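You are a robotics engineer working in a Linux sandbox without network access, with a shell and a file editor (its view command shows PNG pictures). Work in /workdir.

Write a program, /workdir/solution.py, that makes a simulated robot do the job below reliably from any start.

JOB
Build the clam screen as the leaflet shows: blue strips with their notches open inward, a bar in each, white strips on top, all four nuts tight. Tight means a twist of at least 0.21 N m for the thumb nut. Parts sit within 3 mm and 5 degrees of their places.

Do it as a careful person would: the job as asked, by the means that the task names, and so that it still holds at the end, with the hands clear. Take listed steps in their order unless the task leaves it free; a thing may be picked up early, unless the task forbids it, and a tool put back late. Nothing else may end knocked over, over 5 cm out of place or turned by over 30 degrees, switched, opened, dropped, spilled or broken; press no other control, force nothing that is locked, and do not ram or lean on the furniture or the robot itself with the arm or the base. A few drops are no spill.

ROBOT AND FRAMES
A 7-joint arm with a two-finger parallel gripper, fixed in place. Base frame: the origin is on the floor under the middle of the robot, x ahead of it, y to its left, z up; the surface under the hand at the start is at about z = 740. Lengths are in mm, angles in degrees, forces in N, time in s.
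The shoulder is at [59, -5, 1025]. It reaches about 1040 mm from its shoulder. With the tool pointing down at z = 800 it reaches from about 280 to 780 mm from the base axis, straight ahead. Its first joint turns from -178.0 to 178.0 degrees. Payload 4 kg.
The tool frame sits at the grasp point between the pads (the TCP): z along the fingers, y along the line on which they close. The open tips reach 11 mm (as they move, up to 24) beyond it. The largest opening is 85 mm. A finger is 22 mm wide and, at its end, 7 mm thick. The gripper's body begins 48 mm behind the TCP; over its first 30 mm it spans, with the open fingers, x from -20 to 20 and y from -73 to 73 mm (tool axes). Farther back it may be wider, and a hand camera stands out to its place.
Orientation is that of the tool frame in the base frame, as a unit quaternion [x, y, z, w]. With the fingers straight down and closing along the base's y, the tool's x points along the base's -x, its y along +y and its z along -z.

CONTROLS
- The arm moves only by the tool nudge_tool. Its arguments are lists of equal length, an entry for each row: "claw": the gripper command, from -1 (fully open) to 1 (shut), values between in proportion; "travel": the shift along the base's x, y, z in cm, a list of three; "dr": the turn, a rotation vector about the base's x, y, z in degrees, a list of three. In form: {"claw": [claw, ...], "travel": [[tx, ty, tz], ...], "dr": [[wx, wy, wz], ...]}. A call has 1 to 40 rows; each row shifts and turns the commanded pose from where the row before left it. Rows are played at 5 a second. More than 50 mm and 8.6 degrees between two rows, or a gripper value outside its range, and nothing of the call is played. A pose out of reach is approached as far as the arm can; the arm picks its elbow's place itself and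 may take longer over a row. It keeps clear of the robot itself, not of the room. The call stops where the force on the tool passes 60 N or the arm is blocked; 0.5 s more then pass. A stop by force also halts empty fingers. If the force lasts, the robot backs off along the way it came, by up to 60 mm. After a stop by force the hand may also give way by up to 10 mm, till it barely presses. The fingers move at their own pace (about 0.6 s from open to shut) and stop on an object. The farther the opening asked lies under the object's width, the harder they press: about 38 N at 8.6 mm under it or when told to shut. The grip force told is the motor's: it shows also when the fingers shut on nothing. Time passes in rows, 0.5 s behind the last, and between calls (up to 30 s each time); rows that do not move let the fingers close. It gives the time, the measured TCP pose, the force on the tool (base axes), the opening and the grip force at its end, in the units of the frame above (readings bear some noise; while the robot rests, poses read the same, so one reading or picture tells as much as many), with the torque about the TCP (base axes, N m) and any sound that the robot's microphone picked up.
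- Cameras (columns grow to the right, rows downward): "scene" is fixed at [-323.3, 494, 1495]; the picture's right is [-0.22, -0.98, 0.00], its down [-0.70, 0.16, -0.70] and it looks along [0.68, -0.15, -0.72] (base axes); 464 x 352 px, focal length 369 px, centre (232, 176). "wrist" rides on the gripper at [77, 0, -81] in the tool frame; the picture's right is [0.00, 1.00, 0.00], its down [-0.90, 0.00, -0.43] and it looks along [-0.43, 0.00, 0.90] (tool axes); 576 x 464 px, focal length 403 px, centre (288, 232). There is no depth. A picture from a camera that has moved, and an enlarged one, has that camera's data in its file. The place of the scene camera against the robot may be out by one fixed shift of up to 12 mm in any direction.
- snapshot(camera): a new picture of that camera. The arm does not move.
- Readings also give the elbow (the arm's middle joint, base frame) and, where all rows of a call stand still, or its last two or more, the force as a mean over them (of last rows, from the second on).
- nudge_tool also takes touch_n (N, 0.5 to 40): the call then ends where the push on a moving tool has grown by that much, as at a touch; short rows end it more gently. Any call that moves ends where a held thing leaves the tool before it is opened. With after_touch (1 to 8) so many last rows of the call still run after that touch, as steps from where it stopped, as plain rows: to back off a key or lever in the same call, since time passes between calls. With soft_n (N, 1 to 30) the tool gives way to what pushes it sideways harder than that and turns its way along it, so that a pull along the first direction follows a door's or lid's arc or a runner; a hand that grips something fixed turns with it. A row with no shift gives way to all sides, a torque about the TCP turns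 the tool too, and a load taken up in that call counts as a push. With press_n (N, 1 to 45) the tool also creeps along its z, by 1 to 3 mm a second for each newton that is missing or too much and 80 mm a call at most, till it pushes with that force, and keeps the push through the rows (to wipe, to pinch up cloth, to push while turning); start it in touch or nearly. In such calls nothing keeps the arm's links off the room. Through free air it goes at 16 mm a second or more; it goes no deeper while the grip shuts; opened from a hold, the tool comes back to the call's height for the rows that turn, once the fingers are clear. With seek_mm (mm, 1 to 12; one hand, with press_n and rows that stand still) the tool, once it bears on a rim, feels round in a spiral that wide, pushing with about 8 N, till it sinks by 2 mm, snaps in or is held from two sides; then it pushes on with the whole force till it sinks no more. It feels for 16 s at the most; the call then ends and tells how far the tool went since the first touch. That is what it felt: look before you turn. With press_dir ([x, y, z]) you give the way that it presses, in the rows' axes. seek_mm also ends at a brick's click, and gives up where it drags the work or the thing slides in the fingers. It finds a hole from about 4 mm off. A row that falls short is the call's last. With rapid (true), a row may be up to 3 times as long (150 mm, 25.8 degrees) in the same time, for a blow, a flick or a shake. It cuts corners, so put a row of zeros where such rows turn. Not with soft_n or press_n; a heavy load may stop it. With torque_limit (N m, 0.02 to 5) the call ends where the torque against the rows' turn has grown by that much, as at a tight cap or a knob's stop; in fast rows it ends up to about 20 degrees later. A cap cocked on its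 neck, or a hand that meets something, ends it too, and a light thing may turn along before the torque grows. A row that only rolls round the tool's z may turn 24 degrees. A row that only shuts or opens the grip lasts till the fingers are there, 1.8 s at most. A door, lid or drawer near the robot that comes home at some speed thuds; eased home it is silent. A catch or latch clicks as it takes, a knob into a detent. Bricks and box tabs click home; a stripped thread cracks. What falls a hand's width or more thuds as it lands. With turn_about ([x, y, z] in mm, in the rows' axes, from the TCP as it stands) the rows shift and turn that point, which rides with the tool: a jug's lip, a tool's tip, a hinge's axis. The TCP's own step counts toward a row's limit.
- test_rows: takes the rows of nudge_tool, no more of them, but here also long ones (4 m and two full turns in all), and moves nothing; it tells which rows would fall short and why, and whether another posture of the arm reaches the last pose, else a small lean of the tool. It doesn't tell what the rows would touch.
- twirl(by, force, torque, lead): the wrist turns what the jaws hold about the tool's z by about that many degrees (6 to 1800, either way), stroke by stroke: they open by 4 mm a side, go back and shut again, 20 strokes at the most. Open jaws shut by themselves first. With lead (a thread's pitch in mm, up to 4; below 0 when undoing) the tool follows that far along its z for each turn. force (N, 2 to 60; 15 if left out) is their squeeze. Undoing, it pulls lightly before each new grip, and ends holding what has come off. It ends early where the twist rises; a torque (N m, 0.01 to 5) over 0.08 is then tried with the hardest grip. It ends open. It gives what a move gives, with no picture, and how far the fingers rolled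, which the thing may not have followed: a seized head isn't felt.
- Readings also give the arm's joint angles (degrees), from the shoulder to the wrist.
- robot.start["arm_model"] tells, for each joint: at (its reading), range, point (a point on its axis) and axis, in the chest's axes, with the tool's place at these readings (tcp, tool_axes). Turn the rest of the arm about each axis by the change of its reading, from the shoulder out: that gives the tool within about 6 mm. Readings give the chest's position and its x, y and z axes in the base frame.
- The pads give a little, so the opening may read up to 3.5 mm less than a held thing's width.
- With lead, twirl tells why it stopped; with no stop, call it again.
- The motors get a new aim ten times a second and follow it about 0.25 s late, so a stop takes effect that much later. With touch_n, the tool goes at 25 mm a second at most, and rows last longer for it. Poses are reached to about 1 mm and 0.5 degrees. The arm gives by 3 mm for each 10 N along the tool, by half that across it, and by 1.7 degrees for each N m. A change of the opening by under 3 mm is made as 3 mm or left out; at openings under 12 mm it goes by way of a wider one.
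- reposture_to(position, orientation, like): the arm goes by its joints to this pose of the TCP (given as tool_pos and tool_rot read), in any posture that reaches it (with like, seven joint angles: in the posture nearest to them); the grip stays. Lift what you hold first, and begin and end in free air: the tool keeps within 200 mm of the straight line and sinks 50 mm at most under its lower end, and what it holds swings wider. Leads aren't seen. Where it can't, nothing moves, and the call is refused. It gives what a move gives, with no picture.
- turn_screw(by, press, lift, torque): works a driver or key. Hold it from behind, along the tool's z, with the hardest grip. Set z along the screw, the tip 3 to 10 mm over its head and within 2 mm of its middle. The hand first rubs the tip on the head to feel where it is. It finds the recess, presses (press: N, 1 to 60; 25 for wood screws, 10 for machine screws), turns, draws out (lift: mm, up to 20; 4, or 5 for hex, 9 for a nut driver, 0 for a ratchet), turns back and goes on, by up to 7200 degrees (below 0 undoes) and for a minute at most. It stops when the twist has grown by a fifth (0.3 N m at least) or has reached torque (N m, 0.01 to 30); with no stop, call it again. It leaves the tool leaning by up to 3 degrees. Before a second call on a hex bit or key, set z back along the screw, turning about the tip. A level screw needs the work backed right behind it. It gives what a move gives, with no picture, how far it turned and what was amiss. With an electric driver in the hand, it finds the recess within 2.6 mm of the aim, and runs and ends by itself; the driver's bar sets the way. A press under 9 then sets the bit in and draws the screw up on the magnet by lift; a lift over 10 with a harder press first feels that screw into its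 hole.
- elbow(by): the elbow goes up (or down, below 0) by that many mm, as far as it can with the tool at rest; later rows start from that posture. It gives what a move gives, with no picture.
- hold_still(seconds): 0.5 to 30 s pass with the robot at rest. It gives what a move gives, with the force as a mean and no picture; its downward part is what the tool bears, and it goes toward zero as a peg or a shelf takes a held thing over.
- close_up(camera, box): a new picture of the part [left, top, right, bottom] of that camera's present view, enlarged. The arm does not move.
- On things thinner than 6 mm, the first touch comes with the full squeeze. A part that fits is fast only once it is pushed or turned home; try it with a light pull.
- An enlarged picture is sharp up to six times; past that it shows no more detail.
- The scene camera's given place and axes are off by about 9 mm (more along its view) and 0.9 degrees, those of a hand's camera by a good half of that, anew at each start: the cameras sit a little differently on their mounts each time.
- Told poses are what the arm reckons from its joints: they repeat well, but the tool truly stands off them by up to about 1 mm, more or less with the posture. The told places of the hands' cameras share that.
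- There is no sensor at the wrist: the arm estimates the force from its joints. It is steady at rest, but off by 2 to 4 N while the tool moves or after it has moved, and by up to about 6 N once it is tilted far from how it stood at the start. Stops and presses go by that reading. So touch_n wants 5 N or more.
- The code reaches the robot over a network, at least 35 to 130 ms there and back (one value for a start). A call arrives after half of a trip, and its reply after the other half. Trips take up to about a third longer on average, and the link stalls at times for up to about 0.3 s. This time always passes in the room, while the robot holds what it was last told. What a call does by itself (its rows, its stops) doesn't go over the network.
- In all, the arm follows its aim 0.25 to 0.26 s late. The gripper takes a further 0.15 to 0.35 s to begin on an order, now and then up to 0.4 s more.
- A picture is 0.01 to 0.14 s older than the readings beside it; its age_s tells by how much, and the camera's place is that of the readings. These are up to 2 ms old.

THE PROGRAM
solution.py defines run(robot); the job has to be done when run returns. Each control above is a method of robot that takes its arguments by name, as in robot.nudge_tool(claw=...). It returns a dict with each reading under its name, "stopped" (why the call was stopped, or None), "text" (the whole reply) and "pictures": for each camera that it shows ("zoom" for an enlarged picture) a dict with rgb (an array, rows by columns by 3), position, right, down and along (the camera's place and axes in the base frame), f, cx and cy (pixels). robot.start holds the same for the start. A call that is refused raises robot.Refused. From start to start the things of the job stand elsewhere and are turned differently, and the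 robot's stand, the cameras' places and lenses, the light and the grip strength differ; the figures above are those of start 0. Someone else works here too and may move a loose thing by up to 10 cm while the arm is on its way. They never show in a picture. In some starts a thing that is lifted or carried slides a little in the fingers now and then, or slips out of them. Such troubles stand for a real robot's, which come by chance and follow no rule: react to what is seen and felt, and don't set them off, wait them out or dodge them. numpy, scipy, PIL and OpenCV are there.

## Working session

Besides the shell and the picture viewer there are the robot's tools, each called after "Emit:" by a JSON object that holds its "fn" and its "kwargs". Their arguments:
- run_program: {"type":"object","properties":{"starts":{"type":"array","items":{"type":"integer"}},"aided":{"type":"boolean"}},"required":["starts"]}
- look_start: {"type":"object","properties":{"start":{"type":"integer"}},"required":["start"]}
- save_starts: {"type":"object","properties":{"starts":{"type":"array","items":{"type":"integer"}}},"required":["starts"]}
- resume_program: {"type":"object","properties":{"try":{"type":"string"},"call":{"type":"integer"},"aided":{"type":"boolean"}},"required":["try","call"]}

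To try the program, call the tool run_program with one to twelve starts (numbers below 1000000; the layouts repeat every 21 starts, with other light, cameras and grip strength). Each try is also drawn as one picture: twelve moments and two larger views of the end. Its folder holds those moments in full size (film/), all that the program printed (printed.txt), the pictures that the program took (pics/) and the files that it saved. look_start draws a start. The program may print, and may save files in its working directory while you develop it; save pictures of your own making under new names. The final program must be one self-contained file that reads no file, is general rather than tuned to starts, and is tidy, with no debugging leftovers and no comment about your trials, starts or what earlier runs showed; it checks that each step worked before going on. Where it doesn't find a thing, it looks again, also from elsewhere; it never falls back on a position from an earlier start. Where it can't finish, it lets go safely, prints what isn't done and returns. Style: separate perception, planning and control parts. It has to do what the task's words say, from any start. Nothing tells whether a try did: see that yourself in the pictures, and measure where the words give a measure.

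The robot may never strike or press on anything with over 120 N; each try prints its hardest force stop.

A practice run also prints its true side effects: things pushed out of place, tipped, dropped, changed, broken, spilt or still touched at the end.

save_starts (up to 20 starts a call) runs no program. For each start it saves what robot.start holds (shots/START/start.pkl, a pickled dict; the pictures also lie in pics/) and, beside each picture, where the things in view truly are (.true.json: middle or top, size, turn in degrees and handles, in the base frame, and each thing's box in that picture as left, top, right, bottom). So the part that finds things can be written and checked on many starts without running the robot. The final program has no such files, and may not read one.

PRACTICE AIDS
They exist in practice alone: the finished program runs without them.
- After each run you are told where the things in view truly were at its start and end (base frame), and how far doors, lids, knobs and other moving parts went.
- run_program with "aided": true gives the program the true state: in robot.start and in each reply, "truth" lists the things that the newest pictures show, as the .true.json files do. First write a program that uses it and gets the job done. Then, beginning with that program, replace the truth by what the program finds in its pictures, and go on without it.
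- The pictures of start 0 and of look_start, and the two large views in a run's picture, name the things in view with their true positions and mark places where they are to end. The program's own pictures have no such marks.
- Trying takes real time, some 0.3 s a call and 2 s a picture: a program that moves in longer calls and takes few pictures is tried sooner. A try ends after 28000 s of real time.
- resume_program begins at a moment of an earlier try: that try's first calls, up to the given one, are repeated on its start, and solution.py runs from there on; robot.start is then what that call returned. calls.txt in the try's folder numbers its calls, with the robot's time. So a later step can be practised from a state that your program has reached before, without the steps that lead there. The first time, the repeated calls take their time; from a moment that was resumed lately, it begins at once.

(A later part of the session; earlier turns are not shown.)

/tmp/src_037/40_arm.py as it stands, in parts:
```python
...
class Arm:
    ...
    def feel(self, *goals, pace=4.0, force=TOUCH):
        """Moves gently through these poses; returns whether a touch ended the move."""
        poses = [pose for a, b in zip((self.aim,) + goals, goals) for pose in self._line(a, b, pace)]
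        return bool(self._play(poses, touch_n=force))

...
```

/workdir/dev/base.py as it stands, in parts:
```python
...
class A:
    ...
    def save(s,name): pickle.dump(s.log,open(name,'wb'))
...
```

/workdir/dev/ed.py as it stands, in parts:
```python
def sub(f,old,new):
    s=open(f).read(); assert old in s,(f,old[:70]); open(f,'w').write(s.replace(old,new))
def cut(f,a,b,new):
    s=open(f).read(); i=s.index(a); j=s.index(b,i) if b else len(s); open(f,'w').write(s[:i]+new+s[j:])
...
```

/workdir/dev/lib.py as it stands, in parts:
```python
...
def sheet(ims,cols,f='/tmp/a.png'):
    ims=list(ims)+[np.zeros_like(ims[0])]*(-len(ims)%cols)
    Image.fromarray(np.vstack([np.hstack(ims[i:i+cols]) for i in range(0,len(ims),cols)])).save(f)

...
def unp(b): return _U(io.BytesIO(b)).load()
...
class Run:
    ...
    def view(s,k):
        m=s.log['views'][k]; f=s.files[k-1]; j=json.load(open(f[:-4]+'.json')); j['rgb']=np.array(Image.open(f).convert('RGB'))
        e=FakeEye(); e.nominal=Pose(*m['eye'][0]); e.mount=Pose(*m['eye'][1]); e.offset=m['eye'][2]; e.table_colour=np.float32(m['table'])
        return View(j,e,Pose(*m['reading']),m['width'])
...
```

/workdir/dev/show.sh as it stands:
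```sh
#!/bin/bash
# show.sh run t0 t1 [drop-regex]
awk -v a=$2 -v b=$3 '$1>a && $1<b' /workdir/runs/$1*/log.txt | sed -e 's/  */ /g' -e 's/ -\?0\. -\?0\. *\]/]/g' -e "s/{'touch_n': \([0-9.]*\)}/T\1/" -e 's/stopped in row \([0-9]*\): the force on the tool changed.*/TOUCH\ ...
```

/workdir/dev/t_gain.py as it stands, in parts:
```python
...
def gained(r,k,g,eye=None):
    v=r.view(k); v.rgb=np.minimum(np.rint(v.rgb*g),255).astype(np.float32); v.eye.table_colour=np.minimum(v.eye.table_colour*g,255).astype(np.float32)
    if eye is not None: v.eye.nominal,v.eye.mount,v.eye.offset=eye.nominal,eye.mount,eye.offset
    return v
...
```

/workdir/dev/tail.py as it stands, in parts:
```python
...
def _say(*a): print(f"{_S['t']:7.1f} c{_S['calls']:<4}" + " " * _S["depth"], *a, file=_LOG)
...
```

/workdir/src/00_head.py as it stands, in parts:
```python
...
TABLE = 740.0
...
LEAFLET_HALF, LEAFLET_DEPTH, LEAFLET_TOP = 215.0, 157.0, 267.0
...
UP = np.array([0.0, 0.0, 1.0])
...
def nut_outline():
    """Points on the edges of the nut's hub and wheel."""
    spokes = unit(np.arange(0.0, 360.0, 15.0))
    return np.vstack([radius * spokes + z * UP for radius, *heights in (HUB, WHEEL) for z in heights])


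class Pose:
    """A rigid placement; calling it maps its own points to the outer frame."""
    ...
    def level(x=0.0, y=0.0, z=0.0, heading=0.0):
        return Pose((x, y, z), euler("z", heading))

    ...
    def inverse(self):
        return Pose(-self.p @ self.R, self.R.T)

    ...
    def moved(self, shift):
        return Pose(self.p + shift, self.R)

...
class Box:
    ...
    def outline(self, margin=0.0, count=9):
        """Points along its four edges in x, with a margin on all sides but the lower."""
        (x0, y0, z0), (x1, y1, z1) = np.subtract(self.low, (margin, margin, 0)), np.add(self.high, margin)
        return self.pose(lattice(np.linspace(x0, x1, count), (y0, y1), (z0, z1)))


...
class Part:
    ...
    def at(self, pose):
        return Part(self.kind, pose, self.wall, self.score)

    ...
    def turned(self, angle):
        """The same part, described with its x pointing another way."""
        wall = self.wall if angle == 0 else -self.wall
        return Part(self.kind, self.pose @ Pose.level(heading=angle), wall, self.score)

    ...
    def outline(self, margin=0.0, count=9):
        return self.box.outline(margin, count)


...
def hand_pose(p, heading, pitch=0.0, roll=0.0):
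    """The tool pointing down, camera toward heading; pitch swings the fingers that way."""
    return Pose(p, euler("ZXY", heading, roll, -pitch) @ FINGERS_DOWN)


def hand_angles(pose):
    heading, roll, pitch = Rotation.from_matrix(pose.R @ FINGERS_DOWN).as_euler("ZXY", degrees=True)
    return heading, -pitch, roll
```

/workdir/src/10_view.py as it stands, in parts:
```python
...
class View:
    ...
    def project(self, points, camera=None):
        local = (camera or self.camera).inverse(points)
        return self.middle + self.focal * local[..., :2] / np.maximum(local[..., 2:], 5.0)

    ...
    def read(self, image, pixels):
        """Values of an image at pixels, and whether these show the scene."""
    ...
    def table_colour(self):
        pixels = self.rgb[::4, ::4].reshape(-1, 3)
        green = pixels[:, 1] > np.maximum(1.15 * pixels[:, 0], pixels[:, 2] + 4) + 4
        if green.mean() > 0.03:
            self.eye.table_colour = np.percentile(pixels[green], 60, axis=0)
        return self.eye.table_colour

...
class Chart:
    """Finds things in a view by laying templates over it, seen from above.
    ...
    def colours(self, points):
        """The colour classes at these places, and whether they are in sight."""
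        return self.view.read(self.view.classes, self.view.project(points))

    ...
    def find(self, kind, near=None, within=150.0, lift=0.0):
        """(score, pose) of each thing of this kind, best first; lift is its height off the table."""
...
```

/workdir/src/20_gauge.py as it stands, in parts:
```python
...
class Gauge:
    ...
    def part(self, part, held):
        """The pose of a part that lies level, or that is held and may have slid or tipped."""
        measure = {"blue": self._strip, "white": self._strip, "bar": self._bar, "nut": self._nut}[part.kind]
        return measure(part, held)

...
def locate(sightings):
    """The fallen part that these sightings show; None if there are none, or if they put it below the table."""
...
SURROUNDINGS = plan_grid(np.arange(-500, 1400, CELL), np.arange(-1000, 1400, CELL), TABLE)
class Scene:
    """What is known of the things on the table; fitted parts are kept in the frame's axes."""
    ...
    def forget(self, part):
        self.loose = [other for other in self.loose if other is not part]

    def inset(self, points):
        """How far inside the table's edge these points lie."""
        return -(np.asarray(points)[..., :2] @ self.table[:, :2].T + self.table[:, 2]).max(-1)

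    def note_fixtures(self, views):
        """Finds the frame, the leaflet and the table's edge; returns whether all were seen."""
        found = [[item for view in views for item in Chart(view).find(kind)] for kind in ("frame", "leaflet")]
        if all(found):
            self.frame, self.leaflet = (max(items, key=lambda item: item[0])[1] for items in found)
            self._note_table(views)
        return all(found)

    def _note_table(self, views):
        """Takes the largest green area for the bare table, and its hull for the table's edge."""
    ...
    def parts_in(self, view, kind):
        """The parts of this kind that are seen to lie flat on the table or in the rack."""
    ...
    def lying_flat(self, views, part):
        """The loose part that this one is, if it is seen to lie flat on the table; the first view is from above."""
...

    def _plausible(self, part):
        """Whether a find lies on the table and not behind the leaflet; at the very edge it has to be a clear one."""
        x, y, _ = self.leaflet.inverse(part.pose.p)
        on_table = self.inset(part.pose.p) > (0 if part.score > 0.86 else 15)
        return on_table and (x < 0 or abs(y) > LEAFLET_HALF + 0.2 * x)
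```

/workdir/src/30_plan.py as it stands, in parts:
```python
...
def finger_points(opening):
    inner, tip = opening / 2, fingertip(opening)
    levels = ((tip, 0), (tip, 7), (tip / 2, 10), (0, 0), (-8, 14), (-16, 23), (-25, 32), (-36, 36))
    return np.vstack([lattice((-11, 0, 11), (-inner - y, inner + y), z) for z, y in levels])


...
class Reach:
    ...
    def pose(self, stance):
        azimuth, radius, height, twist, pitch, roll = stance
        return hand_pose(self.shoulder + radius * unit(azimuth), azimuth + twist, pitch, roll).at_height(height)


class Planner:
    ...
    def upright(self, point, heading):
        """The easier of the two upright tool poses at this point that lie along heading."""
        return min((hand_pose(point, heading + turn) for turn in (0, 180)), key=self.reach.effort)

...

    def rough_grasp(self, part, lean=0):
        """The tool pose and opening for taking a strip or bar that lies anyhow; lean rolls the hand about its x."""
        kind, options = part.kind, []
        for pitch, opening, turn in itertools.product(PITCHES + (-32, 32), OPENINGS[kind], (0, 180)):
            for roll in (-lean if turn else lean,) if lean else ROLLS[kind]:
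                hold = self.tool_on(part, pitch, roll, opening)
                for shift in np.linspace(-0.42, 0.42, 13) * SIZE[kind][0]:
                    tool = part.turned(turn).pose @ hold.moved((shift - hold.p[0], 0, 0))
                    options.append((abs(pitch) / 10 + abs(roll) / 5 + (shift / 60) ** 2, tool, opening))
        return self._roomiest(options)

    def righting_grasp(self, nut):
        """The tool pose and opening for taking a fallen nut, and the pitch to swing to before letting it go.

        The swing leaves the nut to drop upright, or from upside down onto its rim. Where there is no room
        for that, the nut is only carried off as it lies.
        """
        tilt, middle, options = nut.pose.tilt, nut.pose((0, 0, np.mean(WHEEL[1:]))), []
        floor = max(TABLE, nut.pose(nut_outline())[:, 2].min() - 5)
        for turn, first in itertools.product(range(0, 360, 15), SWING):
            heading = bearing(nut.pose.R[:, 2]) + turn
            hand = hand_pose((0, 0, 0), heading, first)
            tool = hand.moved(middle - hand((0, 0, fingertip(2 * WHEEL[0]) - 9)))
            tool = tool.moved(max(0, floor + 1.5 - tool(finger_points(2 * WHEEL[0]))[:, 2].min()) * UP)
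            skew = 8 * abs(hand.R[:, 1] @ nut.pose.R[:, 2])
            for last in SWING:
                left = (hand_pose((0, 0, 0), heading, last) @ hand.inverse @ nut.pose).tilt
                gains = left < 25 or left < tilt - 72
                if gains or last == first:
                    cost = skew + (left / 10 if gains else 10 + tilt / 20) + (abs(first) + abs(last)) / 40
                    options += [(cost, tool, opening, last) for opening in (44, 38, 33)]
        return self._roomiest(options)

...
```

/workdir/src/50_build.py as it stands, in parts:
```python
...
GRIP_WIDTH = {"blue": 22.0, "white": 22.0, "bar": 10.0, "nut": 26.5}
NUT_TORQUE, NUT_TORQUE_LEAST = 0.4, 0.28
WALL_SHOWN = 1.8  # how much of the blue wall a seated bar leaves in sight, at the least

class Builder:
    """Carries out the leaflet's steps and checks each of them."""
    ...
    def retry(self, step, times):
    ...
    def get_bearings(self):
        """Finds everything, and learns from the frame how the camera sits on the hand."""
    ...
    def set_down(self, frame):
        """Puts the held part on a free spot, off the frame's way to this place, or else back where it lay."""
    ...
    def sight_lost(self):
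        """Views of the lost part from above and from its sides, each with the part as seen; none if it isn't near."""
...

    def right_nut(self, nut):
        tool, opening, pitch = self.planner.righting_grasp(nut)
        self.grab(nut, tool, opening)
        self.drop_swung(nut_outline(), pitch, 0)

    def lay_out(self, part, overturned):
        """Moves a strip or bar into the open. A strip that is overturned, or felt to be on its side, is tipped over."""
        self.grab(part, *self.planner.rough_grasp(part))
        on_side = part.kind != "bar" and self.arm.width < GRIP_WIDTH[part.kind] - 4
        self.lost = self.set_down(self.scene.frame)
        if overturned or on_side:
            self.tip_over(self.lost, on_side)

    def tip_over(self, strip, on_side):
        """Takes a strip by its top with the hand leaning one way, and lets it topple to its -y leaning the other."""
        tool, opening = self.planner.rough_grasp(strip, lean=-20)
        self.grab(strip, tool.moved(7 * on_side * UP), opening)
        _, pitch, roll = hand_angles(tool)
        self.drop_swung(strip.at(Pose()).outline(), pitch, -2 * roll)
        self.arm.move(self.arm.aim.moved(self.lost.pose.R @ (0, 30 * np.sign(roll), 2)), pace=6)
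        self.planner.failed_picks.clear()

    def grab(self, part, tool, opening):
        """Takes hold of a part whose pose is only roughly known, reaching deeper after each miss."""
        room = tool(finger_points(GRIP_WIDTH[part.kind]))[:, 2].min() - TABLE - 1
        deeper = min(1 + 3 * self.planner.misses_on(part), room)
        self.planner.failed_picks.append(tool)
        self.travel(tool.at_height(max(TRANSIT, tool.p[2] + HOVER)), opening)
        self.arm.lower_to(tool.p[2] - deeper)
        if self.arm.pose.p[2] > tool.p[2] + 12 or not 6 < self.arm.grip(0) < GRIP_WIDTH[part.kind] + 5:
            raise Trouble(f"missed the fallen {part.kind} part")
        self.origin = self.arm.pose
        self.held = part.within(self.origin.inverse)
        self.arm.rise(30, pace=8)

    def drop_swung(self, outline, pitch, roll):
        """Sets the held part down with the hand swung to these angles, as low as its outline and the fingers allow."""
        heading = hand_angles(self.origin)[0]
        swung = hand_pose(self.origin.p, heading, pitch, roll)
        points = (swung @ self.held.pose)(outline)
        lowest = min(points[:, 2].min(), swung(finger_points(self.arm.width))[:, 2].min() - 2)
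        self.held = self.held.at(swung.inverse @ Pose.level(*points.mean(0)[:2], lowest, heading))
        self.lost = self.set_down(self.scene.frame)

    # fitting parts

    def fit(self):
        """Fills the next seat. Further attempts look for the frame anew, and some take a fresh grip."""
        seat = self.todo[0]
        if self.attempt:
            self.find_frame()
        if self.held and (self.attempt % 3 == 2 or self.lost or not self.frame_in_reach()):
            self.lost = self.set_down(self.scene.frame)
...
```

```bash
cd /workdir && cat > /tmp/t1.py <<'EOF'
exec(open('/workdir/dev/t_gain.py').read().split("if __name__")[0])
r=Run('030_start371'); G=np.median([r.view(k).table_colour[1] for k in range(1,12)]); g=270/G; last=r.view(max(r.log['views'])).eye
views=[gained(r,k,g,last) for k in range(1,12)]; sc=Scene(); sc.note_fixtures(views); ims=[]
for k,v in enumerate(views):
    ps=sc.parts_in(v,'blue'); print(k+1,[(round(p.score,2),p.pose.p[:2].round(),round(float(sc.inset(p.pose.p)))) for p in ps])
    if any(p.score<.8 for p in ps):
        im=v.rgb.astype(np.uint8).copy(); c=v.classes
        for p in ps: outline(v,'blue',p.pose,im,(255,0,0))
        ims+=[im,(np.dstack([c[...,3],c[...,0],c[...,1]])*255).astype(np.uint8)]
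sheet([cv2.resize(i,None,fx=.6,fy=.6,interpolation=cv2.INTER_AREA) for i in ims[:8]],4)
EOF
python3 /tmp/t1.py
```

```text
1 [(0.71, array([-194.,  681.]), 17)]
2 []
3 [(0.75, array([476., 256.]), 214), (0.72, array([518., 186.]), 193)]
4 [(0.98, array([514., 182.]), 189), (0.77, array([476., 255.]), 213)]
5 []
6 []
7 []
8 [(0.95, array([515., 184.]), 190)]
9 [(0.88, array([474., 256.]), 212), (0.75, array([513., 183.]), 188)]
10 [(0.96, array([474., 258.]), 214), (0.71, array([349., 133.]), 37)]
11 []
```

View /tmp/a.png

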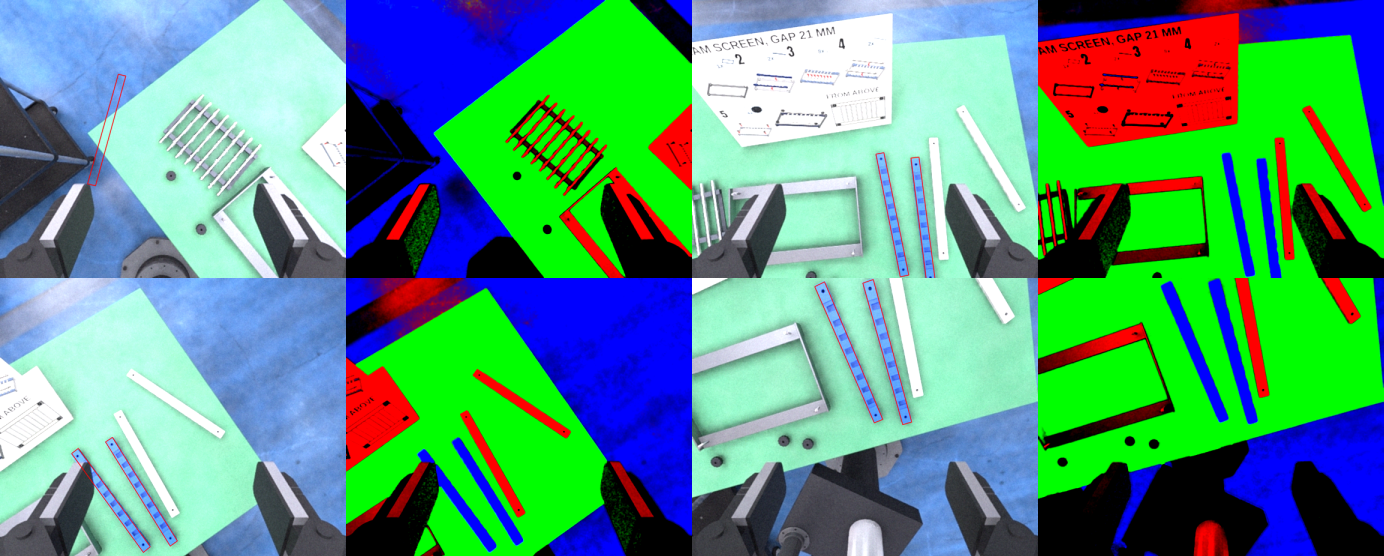

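```bash
cd /workdir && cat > /tmp/t1.py <<'EOF'
exec(open('/workdir/dev/t_gain.py').read().split("if __name__")[0])
r=Run('030_start371'); G=np.median([r.view(k).table_colour[1] for k in range(1,12)]); last=r.view(max(r.log['views'])).eye
B=[]
for g in (1,270/G):
    views=[gained(r,k,g,last) for k in range(1,12)]; sc=Scene(); sc._note_table(views); B.append(sc)
extra=B[1].bare&(B[0].inset(SURROUNDINGS)<-8); P=SURROUNDINGS[extra]; print(len(P),P[:8,:2], B[0].inset(P).min() if len(P) else 0)
for k,v in enumerate(views):
    c,seen=Chart(v).colours(P); m=seen&(c[:,0]>.9)
    if m.any(): print(k+1,m.sum(),v.project(P[m])[:3].round(),v.read(v.rgb,v.project(P[m]))[0][:3].round())
print([B[i].inset(np.array([[-194,681,0],[349,133,0.]])) for i in (0,1)])
EOF
python3 /tmp/t1.py
```

```text
0 [] 0Traceback (most recent call last):
  File "/tmp/t1.py", line 8, in <module>
    c,seen=Chart(v).colours(P); m=seen&(c[:,0]>.9)
           ~~~~~~~~~~~~~~~~^^^
  File "<string>", line 465, in colours
  File "<string>", line 323, in read
cv2.error: OpenCV(4.12.0) /io/opencv/modules/imgproc/src/imgwarp.cpp:1703: error: (-215:Assertion failed) !_map1.empty() in function 'remap'
```

```bash
cd /workdir && cat > /tmp/t1.py <<'EOF'
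exec(open('/workdir/dev/t_gain.py').read().split("if __name__")[0])
r=Run('030_start371'); G=np.median([r.view(k).table_colour[1] for k in range(1,12)]); last=r.view(max(r.log['views'])).eye
ims=[]
for g in (1,270/G):
    views=[gained(r,k,g,last) for k in range(1,12)]; sc=Scene(); sc._note_table(views)
    im=np.zeros(SURROUNDINGS.shape[:2]+(3,),np.uint8); im[sc.inset(SURROUNDINGS)>0]=(200,0,0); im[sc.bare]=(0,200,0)
    for x,y in ((-194,681),(349,133)): im[(x+500)//10,(y+1000)//10]=255
    ims.append(cv2.resize(im,None,fx=2,fy=2,interpolation=cv2.INTER_NEAREST)); print(sc.inset(np.array([[-194,681,0],[349,133,0.]])))
    for k in (0,9):
        v=views[k]; sc.frame=unp(r.log['check'][0][2])['scene']['frame']; sc.leaflet=unp(r.log['check'][0][2])['scene']['leaflet']
        print(k+1,[(round(p.score,2),p.pose.p[:2].round(),round(p.pose.heading)) for p in sc.parts_in(v,'blue')])
sheet(ims,2)
EOF
python3 /tmp/t1.py
```

```text
[17.68 36.77]
1 []
10 [(0.92, array([474., 258.]), 51)]
[17.68 36.77]
1 [(0.71, array([-194.,  681.]), 83)]
10 [(0.96, array([474., 258.]), 51), (0.71, array([349., 133.]), 39)]
```

View /tmp/a.png

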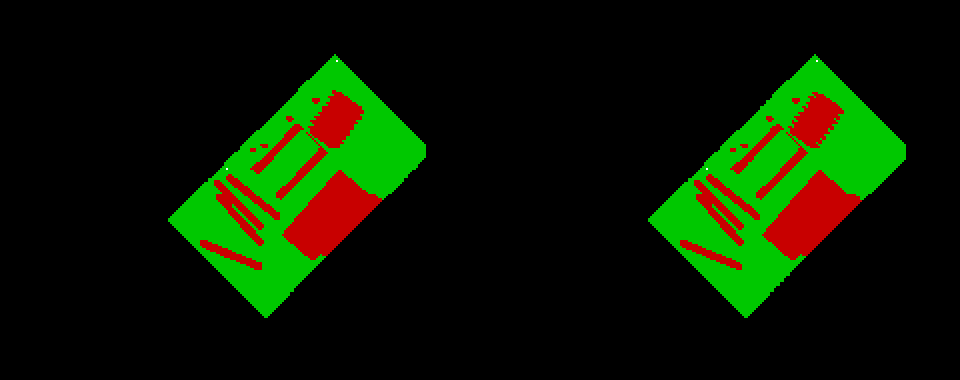

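```bash
cd /workdir && cat > /tmp/e5.py <<'EOF'
import sys; sys.path.insert(0,'/workdir/dev')
from ed import *
cut(G,'    def _plausible(self, part):',None,'''    def _plausible(self, part):
        """Whether a find lies on the table and not behind the leaflet; at the very edge it has to be a clear one."""
        x, y, _ = self.leaflet.inverse(part.pose.p)
        insets = self.inset((part.pose.p + part.axis) / 2)
        on_table = insets.mean() > 0 if part.score > 0.86 else insets.mean() > 15 and insets.min() > 0
        return on_table and (x < 0 or abs(y) > LEAFLET_HALF + 0.2 * x)


''')
EOF
python3 /tmp/e5.py; tail -c 300 src/20_gauge.py | cat -A | tail -4; for s in 134 138 105; do echo == $s; W=200 dev/show.sh 040_start$s 70 700 "> drop_sw\|= free\|notching\|repos\|> set_down\|w 85" | grep -v "nudge [0-9]* \[.* w 40\|nudge 6 " | cut -c1-170 | head -${N:-48}; done
```

```text
        on_table = insets.mean() > 0 if part.score > 0.86 else insets.mean() > 15 and insets.min() > 0$
        return on_table and (x < 0 or abs(y) > LEAFLET_HALF + 0.2 * x)$
$
$
== 134
 95.2 = wall_side pic18 1
 95.2 = wall_side pic18 1
 95.2 > grab blue[510.86 253.2 740. 44.]w1 [510.86 253.2 764.97 44. 0. 180. ] 40 
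 104.7 . nudge 21 T8.0 [511.0, 253.5, 763.0] F [0.7, 0.3, 0.2] w 40.3 
 106.1 . nudge 1 [511.0, 253.6, 764.4] F [0.2, 0.4, 2.4] w 22.1 
 111.5 . nudge 14 [730.5, 91.0, 789.5] F [-0.2, 0.1, -0.3] w 22.1 
 114.2 . nudge 10 T8.0 [730.6, 90.2, 764.5] F [-0.4, 0.7, 4.4] w 22.1 
 115.6 . nudge 1 [731.5, 89.7, 763.9] F [1.0, -1.3, 3.7] w 30.5 
 115.6 > grab blue[ 730. 90. 740. -135.]w-1 [ 704.35 53.08 771.02 42.6 -6.58 -159.86] 40 
 122.2 . nudge 19 T8.0 [704.5, 53.0, 771.0] F [-1.4, 0.2, 1.0] w 40.3 
 123.6 . nudge 1 [704.3, 52.8, 770.0] F [-1.9, -0.4, -0.4] w 23.2 
 135.1 . nudge 40 [141.0, 511.5, 796.9] F [1.6, 3.1, -1.0] w 23.2 
 137.7 . nudge 10 T8.0 [140.1, 511.9, 769.7] F [1.1, 3.2, 0.8] w 23.2 
 138.9 . nudge 1 [140.9, 511.7, 769.6] F [2.0, 2.4, 1.9] w 30.5 
 141.1 . nudge 8 [111.4, 519.4, 771.7] F [2.7, 2.5, 2.4] w 30.0 
 141.1 EXP retrieve 0
 141.1 > retrieve 
 162.6 = triangulate [(19, 0.92), (20, 0.85), (21, 0.84)] blue[183.38 544.92 739.29 74.45 -0.24 -0. ]w0 [6.23 7.54] truth [(1, [183.0, 546.0, 748.0], 75.0)]
 162.6 = wall_side pic21 1
 162.6 = lying_flat pic21 blue[184.73 546.76 740. 74.37]w1
 162.6 EXP upset 1
 167.1 = wall_side pic22 1
 167.1 > grab blue[484.74 294.81 740. 47.5]w1 [484.74 294.81 764.97 47.5 0. 180. ] 40 
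 176.8 . nudge 21 T8.0 [484.6, 295.0, 763.7] F [-0.2, 1.2, 0.2] w 40.3 
 178.2 . nudge 1 [484.4, 295.3, 764.4] F [0.4, 0.7, 3.3] w 22.1 
 182.9 . nudge 10 [589.7, 370.7, 790.1] F [0.4, 0.5, -1.6] w 22.1 
 185.5 . nudge 10 T8.0 [589.7, 370.9, 764.3] F [-1.4, 0.0, 3.3] w 22.1 
 187.1 . nudge 1 [589.1, 371.9, 763.9] F [-1.0, 1.5, 3.3] w 30.5 
 187.1 > grab blue[590. 370. 740. 45.]w1 [584.65 375.35 769.9 45. 0. 160. ] 40 
 193.9 . nudge 20 T8.0 [584.9, 375.5, 770.3] F [0.7, 0.7, 3.2] w 40.0 
 195.1 . nudge 1 [584.7, 375.4, 768.8] F [1.2, 0.5, 0.8] w 23.5 
 201.2 . nudge 16 [501.9, 277.2, 797.1] F [-2.7, 0.1, -1.2] w 23.5 
 203.8 . nudge 10 T8.0 [501.9, 277.4, 769.5] F [-1.3, -0.2, -1.0] w 23.5 
 205.0 . nudge 1 [502.3, 277.7, 770.1] F [-2.2, 1.3, 0.5] w 30.5 
 207.2 . nudge 8 [522.9, 256.3, 771.6] F [-1.9, 0.4, 1.7] w 30.5 
 207.2 EXP retrieve 1
 207.2 > retrieve 
 211.6 . nudge 17 [442.7, 319.2, 1178.2] F [0.7, 2.0, -0.1] w 84.8 
 217.5 . nudge 8 [543.2, 256.8, 997.2] F [0.1, -0.2, -0.1] w 84.8 
 223.4 . nudge 24 [441.7, 364.6, 997.4] F [1.7, 2.5, -0.9] w 84.8 
 223.4 = triangulate [(23, 0.92), (24, 0.86), (25, 0.85)] blue[482.25 301.31 740.02 45.03 -0.33 -0. ]w0 [6.7 8.54] truth [(3, [480.0, 300.0, 748.0], 45.0)]
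 223.4 = wall_side pic25 1
 223.4 = lying_flat pic25 blue[481.03 300.58 740. 45.]w1
 223.4 EXP upset 2
 226.2 . nudge 7 [514.4, 256.8, 950.5] F [-1.0, -0.4, 1.0] w 84.8 
 226.2 = wall_side pic26 1
 226.2 > grab blue[481.66 299.44 740. 45.13]w1 [481.66 299.44 764.97 45.13 0. 180. ] 40 
 235.3 . nudge 21 T8.0 [481.5, 299.7, 762.7] F [-0.5, 1.3, 1.8] w 40.0 
== 138
 98.5 = wall_side pic18 1
 98.5 > grab blue[657.54 171.71 740. 46.38]w1 [657.54 171.71 764.97 46.38 0. 180. ] 40 
 107.4 . nudge 21 T8.0 [657.4, 171.9, 762.6] F [0.2, -0.3, 0.1] w 40.3 
 108.6 . nudge 1 [658.0, 171.9, 764.2] F [-0.3, -0.1, 2.9] w 22.1 
 112.6 . nudge 7 [669.9, 200.3, 789.4] F [-0.9, -0.4, -0.3] w 22.1 
 115.1 . nudge 10 T8.0 [670.4, 200.2, 764.2] F [-0.8, 0.0, 4.1] w 22.1 
 117.4 . nudge 1 [670.3, 200.1, 764.2] F [0.8, 0.1, 0.4] w 30.4 
 117.4 > grab blue[ 670. 200. 740. -135.]w-1 [ 675.35 194.65 769.9 45. 0. -160. ] 40 
 124.2 . nudge 20 T8.0 [675.6, 193.6, 769.7] F [-0.9, -1.2, 3.5] w 40.3 
 125.7 . nudge 1 [677.3, 193.6, 773.7] F [1.5, -1.5, 8.2] w 0.0 
 125.7 !! TROUBLE grab pic18 missed the fallen blue part
 127.3 . nudge 1 [677.2, 193.3, 773.5] F [0.6, 0.1, -0.2] w 12.0 
 131.0 = wall_side pic19 1
 131.0 > grab blue[777.75 -77.97 740. 51.12]w1 [763.86 -95.19 764.8 51.12 -7. 180. ] 40 
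 139.9 . nudge 21 T8.0 [763.6, -94.8, 765.2] F [1.0, -0.1, 0.8] w 40.0 
 141.0 . nudge 1 [763.5, -95.0, 765.6] F [0.1, -0.5, 2.3] w 22.1 
 146.4 . nudge 14 [654.1, 184.5, 792.3] F [-0.2, 0.4, -0.6] w 22.1 
 148.5 . nudge 10 T8.0 [654.8, 184.7, 781.0] F [0.0, -0.2, -0.4] w 22.1 TOUCH7
 149.6 . nudge 1 [654.7, 184.7, 780.9] F [-0.7, -0.2, -0.1] w 30.4 
 149.6 > grab blue[ 670. 200. 740. -135.]w-1 [ 691.28 210. 771.02 42.6 -6.58 -159.86] 40 
 156.3 . nudge 19 T8.0 [691.3, 209.7, 770.5] F [-0.8, -0.4, 3.7] w 40.3 
 157.6 . nudge 1 [692.0, 209.6, 773.2] F [1.1, -0.5, 6.1] w 12.0 
 165.1 . nudge 22 [540.5, -41.0, 795.6] F [0.9, -0.8, -2.3] w 12.0 
 167.6 . nudge 10 T8.0 [540.5, -40.9, 767.8] F [0.7, -0.5, -1.1] w 12.0 
 168.8 . nudge 1 [540.9, -40.7, 768.3] F [0.6, -3.3, 2.4] w 30.4 
 171.0 . nudge 8 [561.4, -19.4, 769.7] F [0.2, -0.6, 2.1] w 30.4 
 171.0 EXP retrieve 0
 171.0 > retrieve 
 190.0 = triangulate [(20, 0.92), (21, 0.85), (22, 0.87)] blue[515.16 -33.46 738.91 135.55 -0.02 -0. ]w0 [6.45 6.58] truth [(3, [516.0, -36.0, 748.0], -44.0)]
 190.0 = wall_side pic22 -1
 190.0 = lying_flat pic22 blue[516.74 -34.44 740. 135.62]w-1
 190.0 EXP upset 1
 192.7 = wall_side pic23 -1
 192.7 > grab blue[515.9 -34.34 740. 136.]w-1 [515.9 -34.34 764.97 -44. 0. 180. ] 40 
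 197.0 . nudge 13 [515.8, -34.9, 844.5] F [0.3, -1.0, 0.6] w 39.7 
 201.8 . nudge 21 T8.0 [515.6, -34.0, 762.9] F [0.0, -0.8, 1.2] w 39.7 
 202.9 . nudge 1 [515.9, -34.0, 764.2] F [0.1, -1.1, 3.6] w 22.1 
 209.3 . nudge 18 [669.8, 199.8, 789.0] F [0.7, 0.6, -1.1] w 22.1 
 211.2 . nudge 10 T8.0 [669.9, 199.9, 779.5] F [-0.5, 0.4, 0.7] w 22.1 TOUCH7
 212.7 . nudge 1 [669.9, 199.9, 779.4] F [-0.3, 0.2, 0.6] w 30.4 
 212.7 > grab blue[670. 200. 740. 45.]w1 [649.01 189.71 769.9 45. -0. 160. ] 40 
 219.4 . nudge 20 T8.0 [649.2, 190.0, 781.2] F [0.3, -1.3, 1.7] w 40.3 TOUCH20
 220.6 . nudge 1 [650.2, 190.3, 784.2] F [0.7, -1.0, 6.5] w 0.0 
 220.6 !! TROUBLE grab pic23 missed the fallen blue part
 222.1 . nudge 1 [650.1, 190.3, 784.2] F [0.5, -1.2, 0.2] w 12.0 
 222.1 > survey 5 
 228.0 . nudge 26 [50.0, 554.3, 1289.4] F [0.0, 0.4, 0.1] w 84.8 
 230.5 . nudge 9 [311.9, 494.1, 1289.2] F [-0.6, 0.5, 0.8] w 84.8 
== 105
 97.1 = wall_side pic18 1
 97.1 > grab blue[616.54 239.03 740. 42.]w1 [616.54 239.03 764.97 42. 0. 180. ] 40 
 101.2 . nudge 12 [616.4, 239.5, 844.2] F [-1.2, 0.4, 0.5] w 39.6 
 105.9 . nudge 21 T8.0 [616.1, 239.1, 764.9] F [-0.1, -0.2, 0.7] w 39.6 
 107.1 . nudge 1 [616.1, 239.1, 764.9] F [-0.1, -0.3, 0.9] w 21.9 
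 111.0 . nudge 7 [619.7, 230.1, 791.0] F [-1.3, -0.7, -0.6] w 21.9 
 113.6 . nudge 10 T8.0 [619.7, 230.2, 764.8] F [0.9, -1.0, 2.6] w 21.9 
 114.7 . nudge 1 [619.8, 229.8, 763.4] F [0.1, -0.1, 1.3] w 30.3 
 114.7 > grab blue[ 620. 230. 740. -135.]w-1 [ 640.99 240.29 769.9 45. 0. -160. ] 40 
 121.4 . nudge 20 T8.0 [641.0, 240.6, 769.1] F [0.6, -0.5, 2.9] w 40.5 
 123.2 . nudge 1 [643.7, 239.5, 773.1] F [1.1, -0.4, 6.8] w 0.0 
 123.2 !! TROUBLE grab pic18 missed the fallen blue part
 124.7 . nudge 1 [643.6, 239.6, 773.2] F [-0.6, 1.1, -0.4] w 12.0 
 128.4 = wall_side pic19 1
 128.4 = wall_side pic19 1
 128.4 > grab blue[617.61 237.92 740. 44.88]w1 [601.93 222.31 764.97 44.87 0. 180. ] 40 
 132.6 . nudge 13 [601.5, 222.1, 844.5] F [-0.5, -0.1, 0.5] w 39.6 
 137.3 . nudge 21 T8.0 [601.6, 221.9, 762.2] F [-0.3, -0.1, 0.7] w 39.9 
 138.7 . nudge 1 [601.6, 222.2, 763.6] F [-1.7, -0.4, 2.5] w 21.9 
 142.6 . nudge 7 [613.7, 224.3, 789.1] F [-0.3, -0.4, -0.1] w 21.9 
 145.2 . nudge 10 T8.0 [614.0, 224.2, 763.7] F [-1.0, -0.5, 5.7] w 21.9 
 146.7 . nudge 1 [614.0, 224.2, 763.6] F [-0.2, 0.1, 1.6] w 30.3 
 146.7 > grab blue[ 630. 240. 740. -135.]w-1 [ 619.71 219.01 769.9 45. 0. -160. ] 40 
 153.4 . nudge 20 T8.0 [620.1, 218.8, 768.7] F [-0.9, -0.3, 3.9] w 40.8 
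 155.0 . nudge 1 [622.5, 217.9, 773.1] F [2.1, -1.9, 8.6] w 0.0 
 155.0 !! TROUBLE grab pic19 missed the fallen blue part
 156.6 . nudge 1 [622.3, 217.8, 773.1] F [0.2, 0.0, -0.7] w 12.0 
 156.6 > withdraw 
 159.4 . nudge 11 [497.4, 169.6, 1068.7] F [-0.3, -0.1, 1.2] w 12.0 
 159.4 cpu 41.730790023
```

```bash
cd /workdir && python3 - <<'EOF'
from PIL import Image
d='runs/040_start136/film/'
ims=[Image.open(d+f).convert('RGB') for f in ('05_99s.png','06_119s.png','07_136s.png')]
print(ims[0].size)
w,h=ims[0].size
c=[i.crop((int(w*.35),0,int(w*.9),int(h*.7))).resize((int(w*.55*1.8*464/w),int(h*.7*1.8*464/w)),Image.LANCZOS) for i in ims]
o=Image.new('RGB',(c[0].width*3,c[0].height))
for k,i in enumerate(c): o.paste(i,(k*c[0].width,0))
o.save('/tmp/a.png')
EOF
awk '$1>110 && $1<140' runs/040_start136/log.txt | grep "nudge\|test" | cut -c1-200
```

```text
(640, 400)
  113.1 c65    . nudge 12  [729.9, 128.8, 789.6] F [-1.4, 0.0, -0.1] w 22.0 q [14, 66, 9, 43, -9, 72, 38]   
  115.7 c66    . nudge 10 {'touch_n': 8.0} [729.7, 128.2, 764.0] F [-2.5, 0.6, 2.1] w 22.0 q [14, 67, 9, 44, -9, 69, 38]   
  117.1 c67     . nudge 1  [730.8, 127.8, 763.3] F [-1.4, -1.9, 2.1] w 30.4 q [14, 67, 9, 44, -9, 69, 38]   
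  119.2 c69    . nudge 7  [704.6, 92.1, 844.4] F [-1.8, 0.8, -2.1] w 40.4 q [-1, 66, 0, 36, -18, 88, 47]   
  123.5 c70    . nudge 19 {'touch_n': 8.0} [704.3, 92.5, 770.8] F [-1.4, -1.4, -1.4] w 40.4 q [-1, 70, -1, 40, -18, 80, 49]   
  124.7 c71    . nudge 1  [705.2, 92.4, 772.1] F [-0.9, -0.3, 2.8] w 23.1 q [-1, 70, -1, 40, -18, 80, 49]   
  126.5 c72    . nudge 6  [703.8, 92.4, 800.2] F [-1.2, 2.0, -4.2] w 23.1 q [-1, 68, -1, 38, -18, 83, 48]   
  135.8 c74     . nudge 40  [328.0, 269.6, 845.3] F [-1.5, -0.1, -2.2] w 22.0 q [46, 62, 29, 72, -32, 106, -96]  {'heard': 'thud'} 
  138.9 c75     . nudge 13  [72.8, 425.1, 797.5] F [-3.4, 1.8, -0.8] w 22.0 q [83, 70, 17, 58, -29, 106, -105]   
```

View /tmp/a.png

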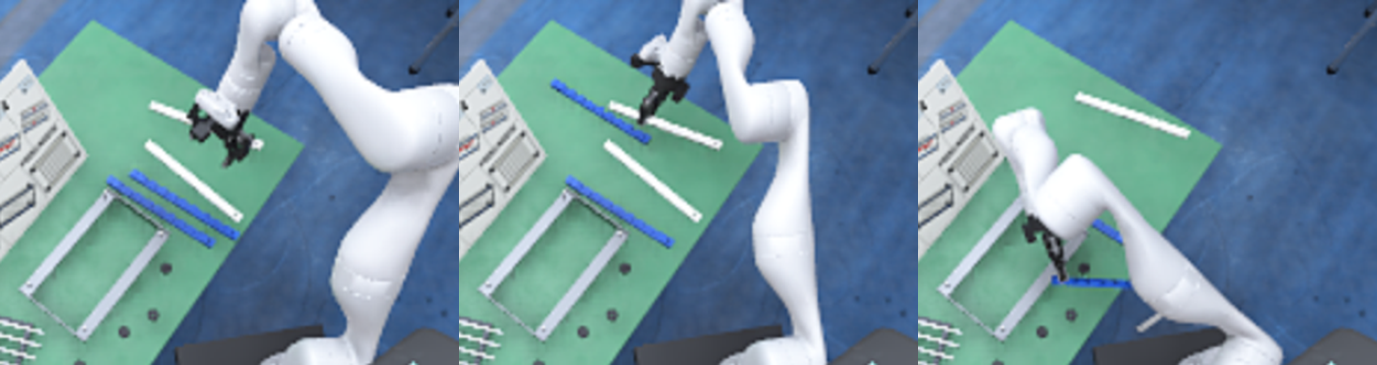

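```bash
cd /workdir && cat > /tmp/e6.py <<'EOF'
import sys; sys.path.insert(0,'/workdir/dev')
from ed import *
import re
s=open('/tmp/src_037/30_plan.py').read()
cut(P,'    def rough_grasp(','    def righting_grasp',s[s.index('    def rough_grasp('):s.index('    def righting_grasp')])
cut(B,'    def right_nut(self, nut):','    def grab(self, part','''    def right_nut(self, nut):
        """Takes a fallen nut, and sets it down with the hand swung so that it tips toward upright."""
        tool, opening, pitch = self.planner.righting_grasp(nut)
        self.grab(nut, tool, opening)
        swung = hand_pose(self.origin.p, hand_angles(self.origin)[0], pitch)
        points = (swung @ self.held.pose)(nut_outline())
        lowest = min(points[:, 2].min(), swung(finger_points(self.arm.width))[:, 2].min() - 2)
        self.held = nut.at(swung.inverse @ Pose.level(*points.mean(0)[:2], lowest, swung.heading))
        self.lost = self.set_down(self.scene.frame)

    def lay_out(self, part, overturned):
        """Moves a strip or bar into the open. A pad then rolls a strip toward its -y if it doesn't lie right."""
        self.grab(part, *self.planner.rough_grasp(part))
        on_side = part.kind != "bar" and self.arm.width < GRIP_WIDTH[part.kind] - 4
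        self.lost = self.set_down(self.scene.frame)
        if overturned or on_side:
            start = self.arm.aim.moved((TABLE - self.arm.aim(finger_points(self.arm.width))[:, 2].min()) * UP)
            self.arm.feel(*(start.moved(self.lost.pose.R @ (0, -ahead, up)) for ahead, up in ROLLING), pace=3)
            self.planner.failed_picks.clear()

''')
cut(B,'    def drop_swung(','    # fitting parts','')
sub(B,'''WALL_SHOWN = 1.8 ''','''ROLLING = ((0, 7), (6, 8), (14, 14), (23, 19), (33, 23), (44, 25))  # a fingertip's way over a strip: ahead, up
WALL_SHOWN = 1.8 ''')
EOF
python3 /tmp/e6.py
cat > /tmp/x13.py <<'EOF'

def _turn(self, n):
    if self.held: self.lost = self.set_down(self.scene.frame)
    s = self.sight_lost(); p = locate(s)
    flat = self.scene.lying_flat([v for v, _ in s], p)
    _say("EXP state", n, flat and flat.wall)
    self.lay_out(p.turned(180) if n % 4 == 1 else p, True)
def _build(self):
    self.get_bearings()
    self.lost = self.find(self.todo[0])[0]; self.scene.forget(self.lost)
    for n in range(7):
        self.retry(lambda: _turn(self, n), 2)
Builder.build = _build
EOF
./mk.sh /tmp/x13.py
```

```text
2281 solution.py
```

Emit:
{"fn": "run_program", "kwargs": {"starts": [134,136], "aided": true}}

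```text
start 134: the program ran to its end; ended at 365 s after 212 calls; force stops 0; side effects: none; picture: runs/042_start134/film.png
truly, at the start (base frame, mm): screen frame middle [402.0, 526.0, 769.0], turned -54.0 degrees; steel bar middle [-30.0, 767.0, 750.0], turned -60.0 degrees; steel bar middle [-18.0, 740.0, 750.0], turned -60.0 degrees; steel bar middle [-2.0, 714.0, 750.0], turned -60.0 degrees; steel bar middle [16.0, 690.0, 750.0], turned -60.0 degrees; steel bar middle [31.0, 664.0, 750.0], turned -60.0 degrees; steel bar middle [44.0, 637.0, 750.0], turned -60.0 degrees; steel bar middle [56.0, 609.0, 750.0], turned -60.0 degrees; steel bar middle [72.0, 584.0, 750.0], turned -60.0 degrees; notched strip middle [483.0, 296.0, 748.0], turned 47.0 degrees; clamp strip middle [575.0, 195.0, 745.0], turned -120.0 degrees; notched strip middle [510.0, 254.0, 748.0], turned 44.0 degrees; clamp strip middle [761.0, 213.0, 745.0], turned 37.0 degrees; thumb nut middle [366.0, 305.0, 748.0], turned 74.0 degrees; thumb nut middle [285.0, 401.0, 748.0], turned 76.0 degrees; thumb nut middle [210.0, 414.0, 748.0], turned -39.0 degrees
truly, at the end (base frame, mm): screen frame middle [402.0, 526.0, 769.0], turned -54.0 degrees; steel bar middle [-30.0, 767.0, 750.0], turned -60.0 degrees; steel bar middle [-18.0, 740.0, 750.0], turned -60.0 degrees; steel bar middle [-2.0, 714.0, 750.0], turned -60.0 degrees; steel bar middle [16.0, 690.0, 750.0], turned -60.0 degrees; steel bar middle [31.0, 664.0, 750.0], turned -60.0 degrees; steel bar middle [44.0, 637.0, 750.0], turned -60.0 degrees; steel bar middle [56.0, 609.0, 750.0], turned -60.0 degrees; steel bar middle [72.0, 584.0, 750.0], turned -60.0 degrees; notched strip middle [483.0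, 296.0, 748.0], turned 47.0 degrees; clamp strip middle [575.0, 195.0, 745.0], turned -120.0 degrees; notched strip middle [704.0, 78.0, 748.0], turned 45.0 degrees; clamp strip middle [761.0, 213.0, 745.0], turned 37.0 degrees; thumb nut middle [366.0, 305.0, 748.0], turned 74.0 degrees; thumb nut middle [285.0, 401.0, 748.0], turned 76.0 degrees; thumb nut middle [210.0, 414.0, 748.0], turned -39.0 degrees
troubles: 1

start 136: the program ran to its end; ended at 370 s after 207 calls; force stops 0; side effects: none; picture: runs/042_start136/film.png
truly, at the start (base frame, mm): screen frame middle [389.0, 370.0, 769.0], turned -47.0 degrees; steel bar middle [83.0, 682.0, 750.0], turned -23.0 degrees; steel bar middle [109.0, 668.0, 750.0], turned -23.0 degrees; steel bar middle [137.0, 657.0, 750.0], turned -23.0 degrees; steel bar middle [166.0, 648.0, 750.0], turned -23.0 degrees; steel bar middle [194.0, 637.0, 750.0], turned -23.0 degrees; steel bar middle [220.0, 622.0, 750.0], turned -23.0 degrees; steel bar middle [247.0, 608.0, 750.0], turned -23.0 degrees; steel bar middle [275.0, 597.0, 750.0], turned -23.0 degrees; notched strip middle [499.0, 195.0, 748.0], turned 47.0 degrees; clamp strip middle [572.0, 97.0, 745.0], turned 38.0 degrees; notched strip middle [509.0, 133.0, 748.0], turned 47.0 degrees; clamp strip middle [725.0, 31.0, 745.0], turned 57.0 degrees; thumb nut middle [212.0, 329.0, 748.0], turned -146.0 degrees; thumb nut middle [151.0, 440.0, 748.0], turned 177.0 degrees; thumb nut middle [349.0, 206.0, 748.0], turned 77.0 degrees
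truly, at the end (base frame, mm): screen frame middle [389.0, 370.0, 769.0], turned -47.0 degrees; steel bar middle [83.0, 682.0, 750.0], turned -23.0 degrees; steel bar middle [109.0, 668.0, 750.0], turned -23.0 degrees; steel bar middle [137.0, 657.0, 750.0], turned -23.0 degrees; steel bar middle [166.0, 648.0, 750.0], turned -23.0 degrees; steel bar middle [194.0, 637.0, 750.0], turned -23.0 degrees; steel bar middle [220.0, 622.0, 750.0], turned -23.0 degrees; steel bar middle [247.0, 608.0, 750.0], turned -23.0 degrees; steel bar middle [275.0, 597.0, 750.0], turned -23.0 degrees; notched strip middle [3.0, 536.0, 748.0], turned 120.0 degrees; clamp strip middle [572.0, 97.0, 745.0], turned 38.0 degrees; notched strip middle [509.0, 133.0, 748.0], turned 47.0 degrees; clamp strip middle [725.0, 31.0, 745.0], turned 57.0 degrees; thumb nut middle [212.0, 329.0, 748.0], turned -146.0 degrees; thumb nut middle [151.0, 440.0, 748.0], turned 177.0 degrees; thumb nut middle [349.0, 206.0, 748.0], turned 77.0 degrees
troubles: 0
```

```bash
cd /workdir && for s in 134 136; do echo == $s; W=170 dev/show.sh 042_start$s 70 700 | grep "EXP\|TROUBLE\|free_spot\|triang\|nudge 1 \[.* w [12][0-9]\|nudge [0-9]* T.* w 3[01]" | sed -e 's/blue\[/[/' -e 's/= triangulate \[[^]]*\]/tri/'| cut -c1-140 | head -22; done; grep -B6 -A1 TROUBLE runs/042_start134/log.txt | cut -c1-200
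```

```text
== 134
 102.9 tri [512.24 254.59 739.34 43.88]w0 [6.94 6.94] truth [(2, [510.0, 254.0, 748.0], 44.0)]
 102.9 EXP state 0 1
 114.0 . nudge 1 [512.1, 254.6, 764.5] F [0.1, 1.6, 4.6] w 22.1 
 115.8 = free_spot pic21 [ 710. 70. 740. -135.]
 128.3 . nudge 21 T8.0 [678.8, 101.2, 787.0] F [-0.3, 1.2, -0.7] w 30.5 
 138.2 tri [705.13 75.49 739.92 44.43 0.26 0. ]w0 [8.22 6.82] truth [(3, [702.0, 74.0, 748.0], 45.0)]
 138.2 EXP state 1 1
 149.9 . nudge 1 [705.4, 75.7, 764.2] F [0.1, 0.5, 1.9] w 22.1 
 151.9 = free_spot pic24 [710. 70. 740. 45.]
 163.0 . nudge 22 T8.0 [741.1, 39.1, 786.6] F [-1.2, 1.3, -0.4] w 30.5 
 172.9 tri [712.63 60.26 739.31 44.71 -0.06 0. ]w0 [6.75 7.08] truth [(3, [713.0, 63.0, 748.0], 45.0)]
 172.9 EXP state 2 1
 184.7 . nudge 1 [712.8, 60.4, 764.4] F [-1.2, 1.1, 1.9] w 22.1 
 186.5 = free_spot pic27 [ 710. 70. 740. -135.]
 197.6 . nudge 21 T8.0 [679.7, 101.0, 787.0] F [-0.8, 0.2, -0.1] w 30.5 
 207.6 tri [704.97 75.02 740.21 44.75]w0 [7.81 7.81] truth [(2, [706.0, 77.0, 748.0], 45.0)]
 207.6 EXP state 3 1
 219.1 . nudge 1 [705.3, 74.7, 764.4] F [0.3, 0.3, 2.9] w 22.1 
 220.9 = free_spot pic30 [ 710. 70. 740. -135.]
 232.3 . nudge 22 T8.0 [679.0, 100.5, 787.3] F [0.1, 0.0, 0.0] w 30.5 
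 242.4 tri [706.34 75.42 740.14 44.75]w0 [7.74 7.74] truth [(2, [706.0, 77.0, 748.0], 45.0)]
 242.4 EXP state 4 1
== 136
 111.0 tri [497.85 194.26 739.26 47.04 -0.12 0. ]w0 [6.54 7.18] truth [(1, [499.0, 195.0, 748.0], 47.0)]
 111.0 EXP state 0 1
 121.8 . nudge 1 [482.1, 178.5, 764.1] F [-1.4, 0.8, -0.2] w 22.0 
 123.5 = free_spot pic21 [ 10. 540. 740. -60.]
 138.0 . nudge 22 T8.0 [-18.1, 498.5, 786.4] F [-1.6, 0.1, -2.1] w 30.4 
 150.6 tri [ 2.43 537.96 738.96 118.45 -0.01 0. ]w0 [6.52 6.6 ] truth [(1, [2.0, 539.0, 748.0], 118.0)]
 150.6 EXP state 1 1
 161.7 . nudge 1 [2.2, 538.2, 764.2] F [-1.0, 2.1, -0.8] w 22.0 
 163.4 = free_spot pic24 [ 10. 540. 740. 120.]
 174.1 . nudge 21 T8.0 [46.8, 562.1, 787.3] F [-4.2, -0.1, -1.2] w 30.4 
 188.5 tri [ 16.69 542.52 738.76 120.55 0.13 0. ]w0 [6.71 6.01] truth [(2, [16.0, 544.0, 748.0], 120.0)]
 188.5 EXP state 2 1
 199.5 . nudge 1 [16.5, 542.4, 764.2] F [-2.0, -0.2, -0.6] w 22.0 
 201.2 = free_spot pic27 [ 10. 540. 740. -60.]
 211.9 . nudge 21 T8.0 [-28.1, 518.7, 786.7] F [-0.1, 0.0, -2.8] w 30.4 
 227.0 tri [-25.69 590.61 738.52 118.]w0 [6.12 6.12] truth [(4, [-23.0, 587.0, 748.0], 118.0)]
 227.0 EXP state 3 1
 237.9 . nudge 1 [-26.5, 590.8, 763.9] F [-1.9, 0.5, 2.4] w 22.0 
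 239.6 = free_spot pic30 [ 10. 540. 740. -60.]
 250.8 . nudge 21 T8.0 [-28.3, 518.5, 785.8] F [1.2, 0.8, -2.9] w 30.4 
 266.2 tri [ 3.24 534.26 738.19 120.53 -0.14 0. ]w0 [5.39 6.19] truth [(3, [5.0, 532.0, 748.0], 120.0)]
 266.2 EXP state 4 1
  242.4 c147  EXP state 4 1
  242.4 c147  > lay_out blue[ 706.34   75.42  740.14 -135.25    0.      0.  ]w0 True 
  242.4 c147   > grab blue[ 706.34   75.42  740.14 -135.25    0.      0.  ]w0 [706.34  75.42 765.1   44.75   0.   180.  ] 40 
  247.8 c149    . nudge 17  [706.6, 75.3, 844.9] F [-0.1, 1.4, 0.9] w 39.5 q [-4, 60, -31, 51, 28, 75, 25]   
  252.7 c150    . nudge 21 {'touch_n': 8.0} [707.5, 75.5, 774.6] F [-0.8, 1.3, 0.0] w 39.5 q [-5, 65, -30, 55, 31, 66, 22] stopped in row 21: the force on the tool changed by as much as was asked; the
  253.9 c151    . nudge 1  [707.0, 75.6, 776.2] F [0.3, 0.5, 1.7] w 0.0 q [-5, 65, -31, 54, 30, 67, 23]   
  253.9 c151   !! TROUBLE grab pic33 missed the fallen blue part
  253.9 c151  > recover missed the fallen blue part 
```

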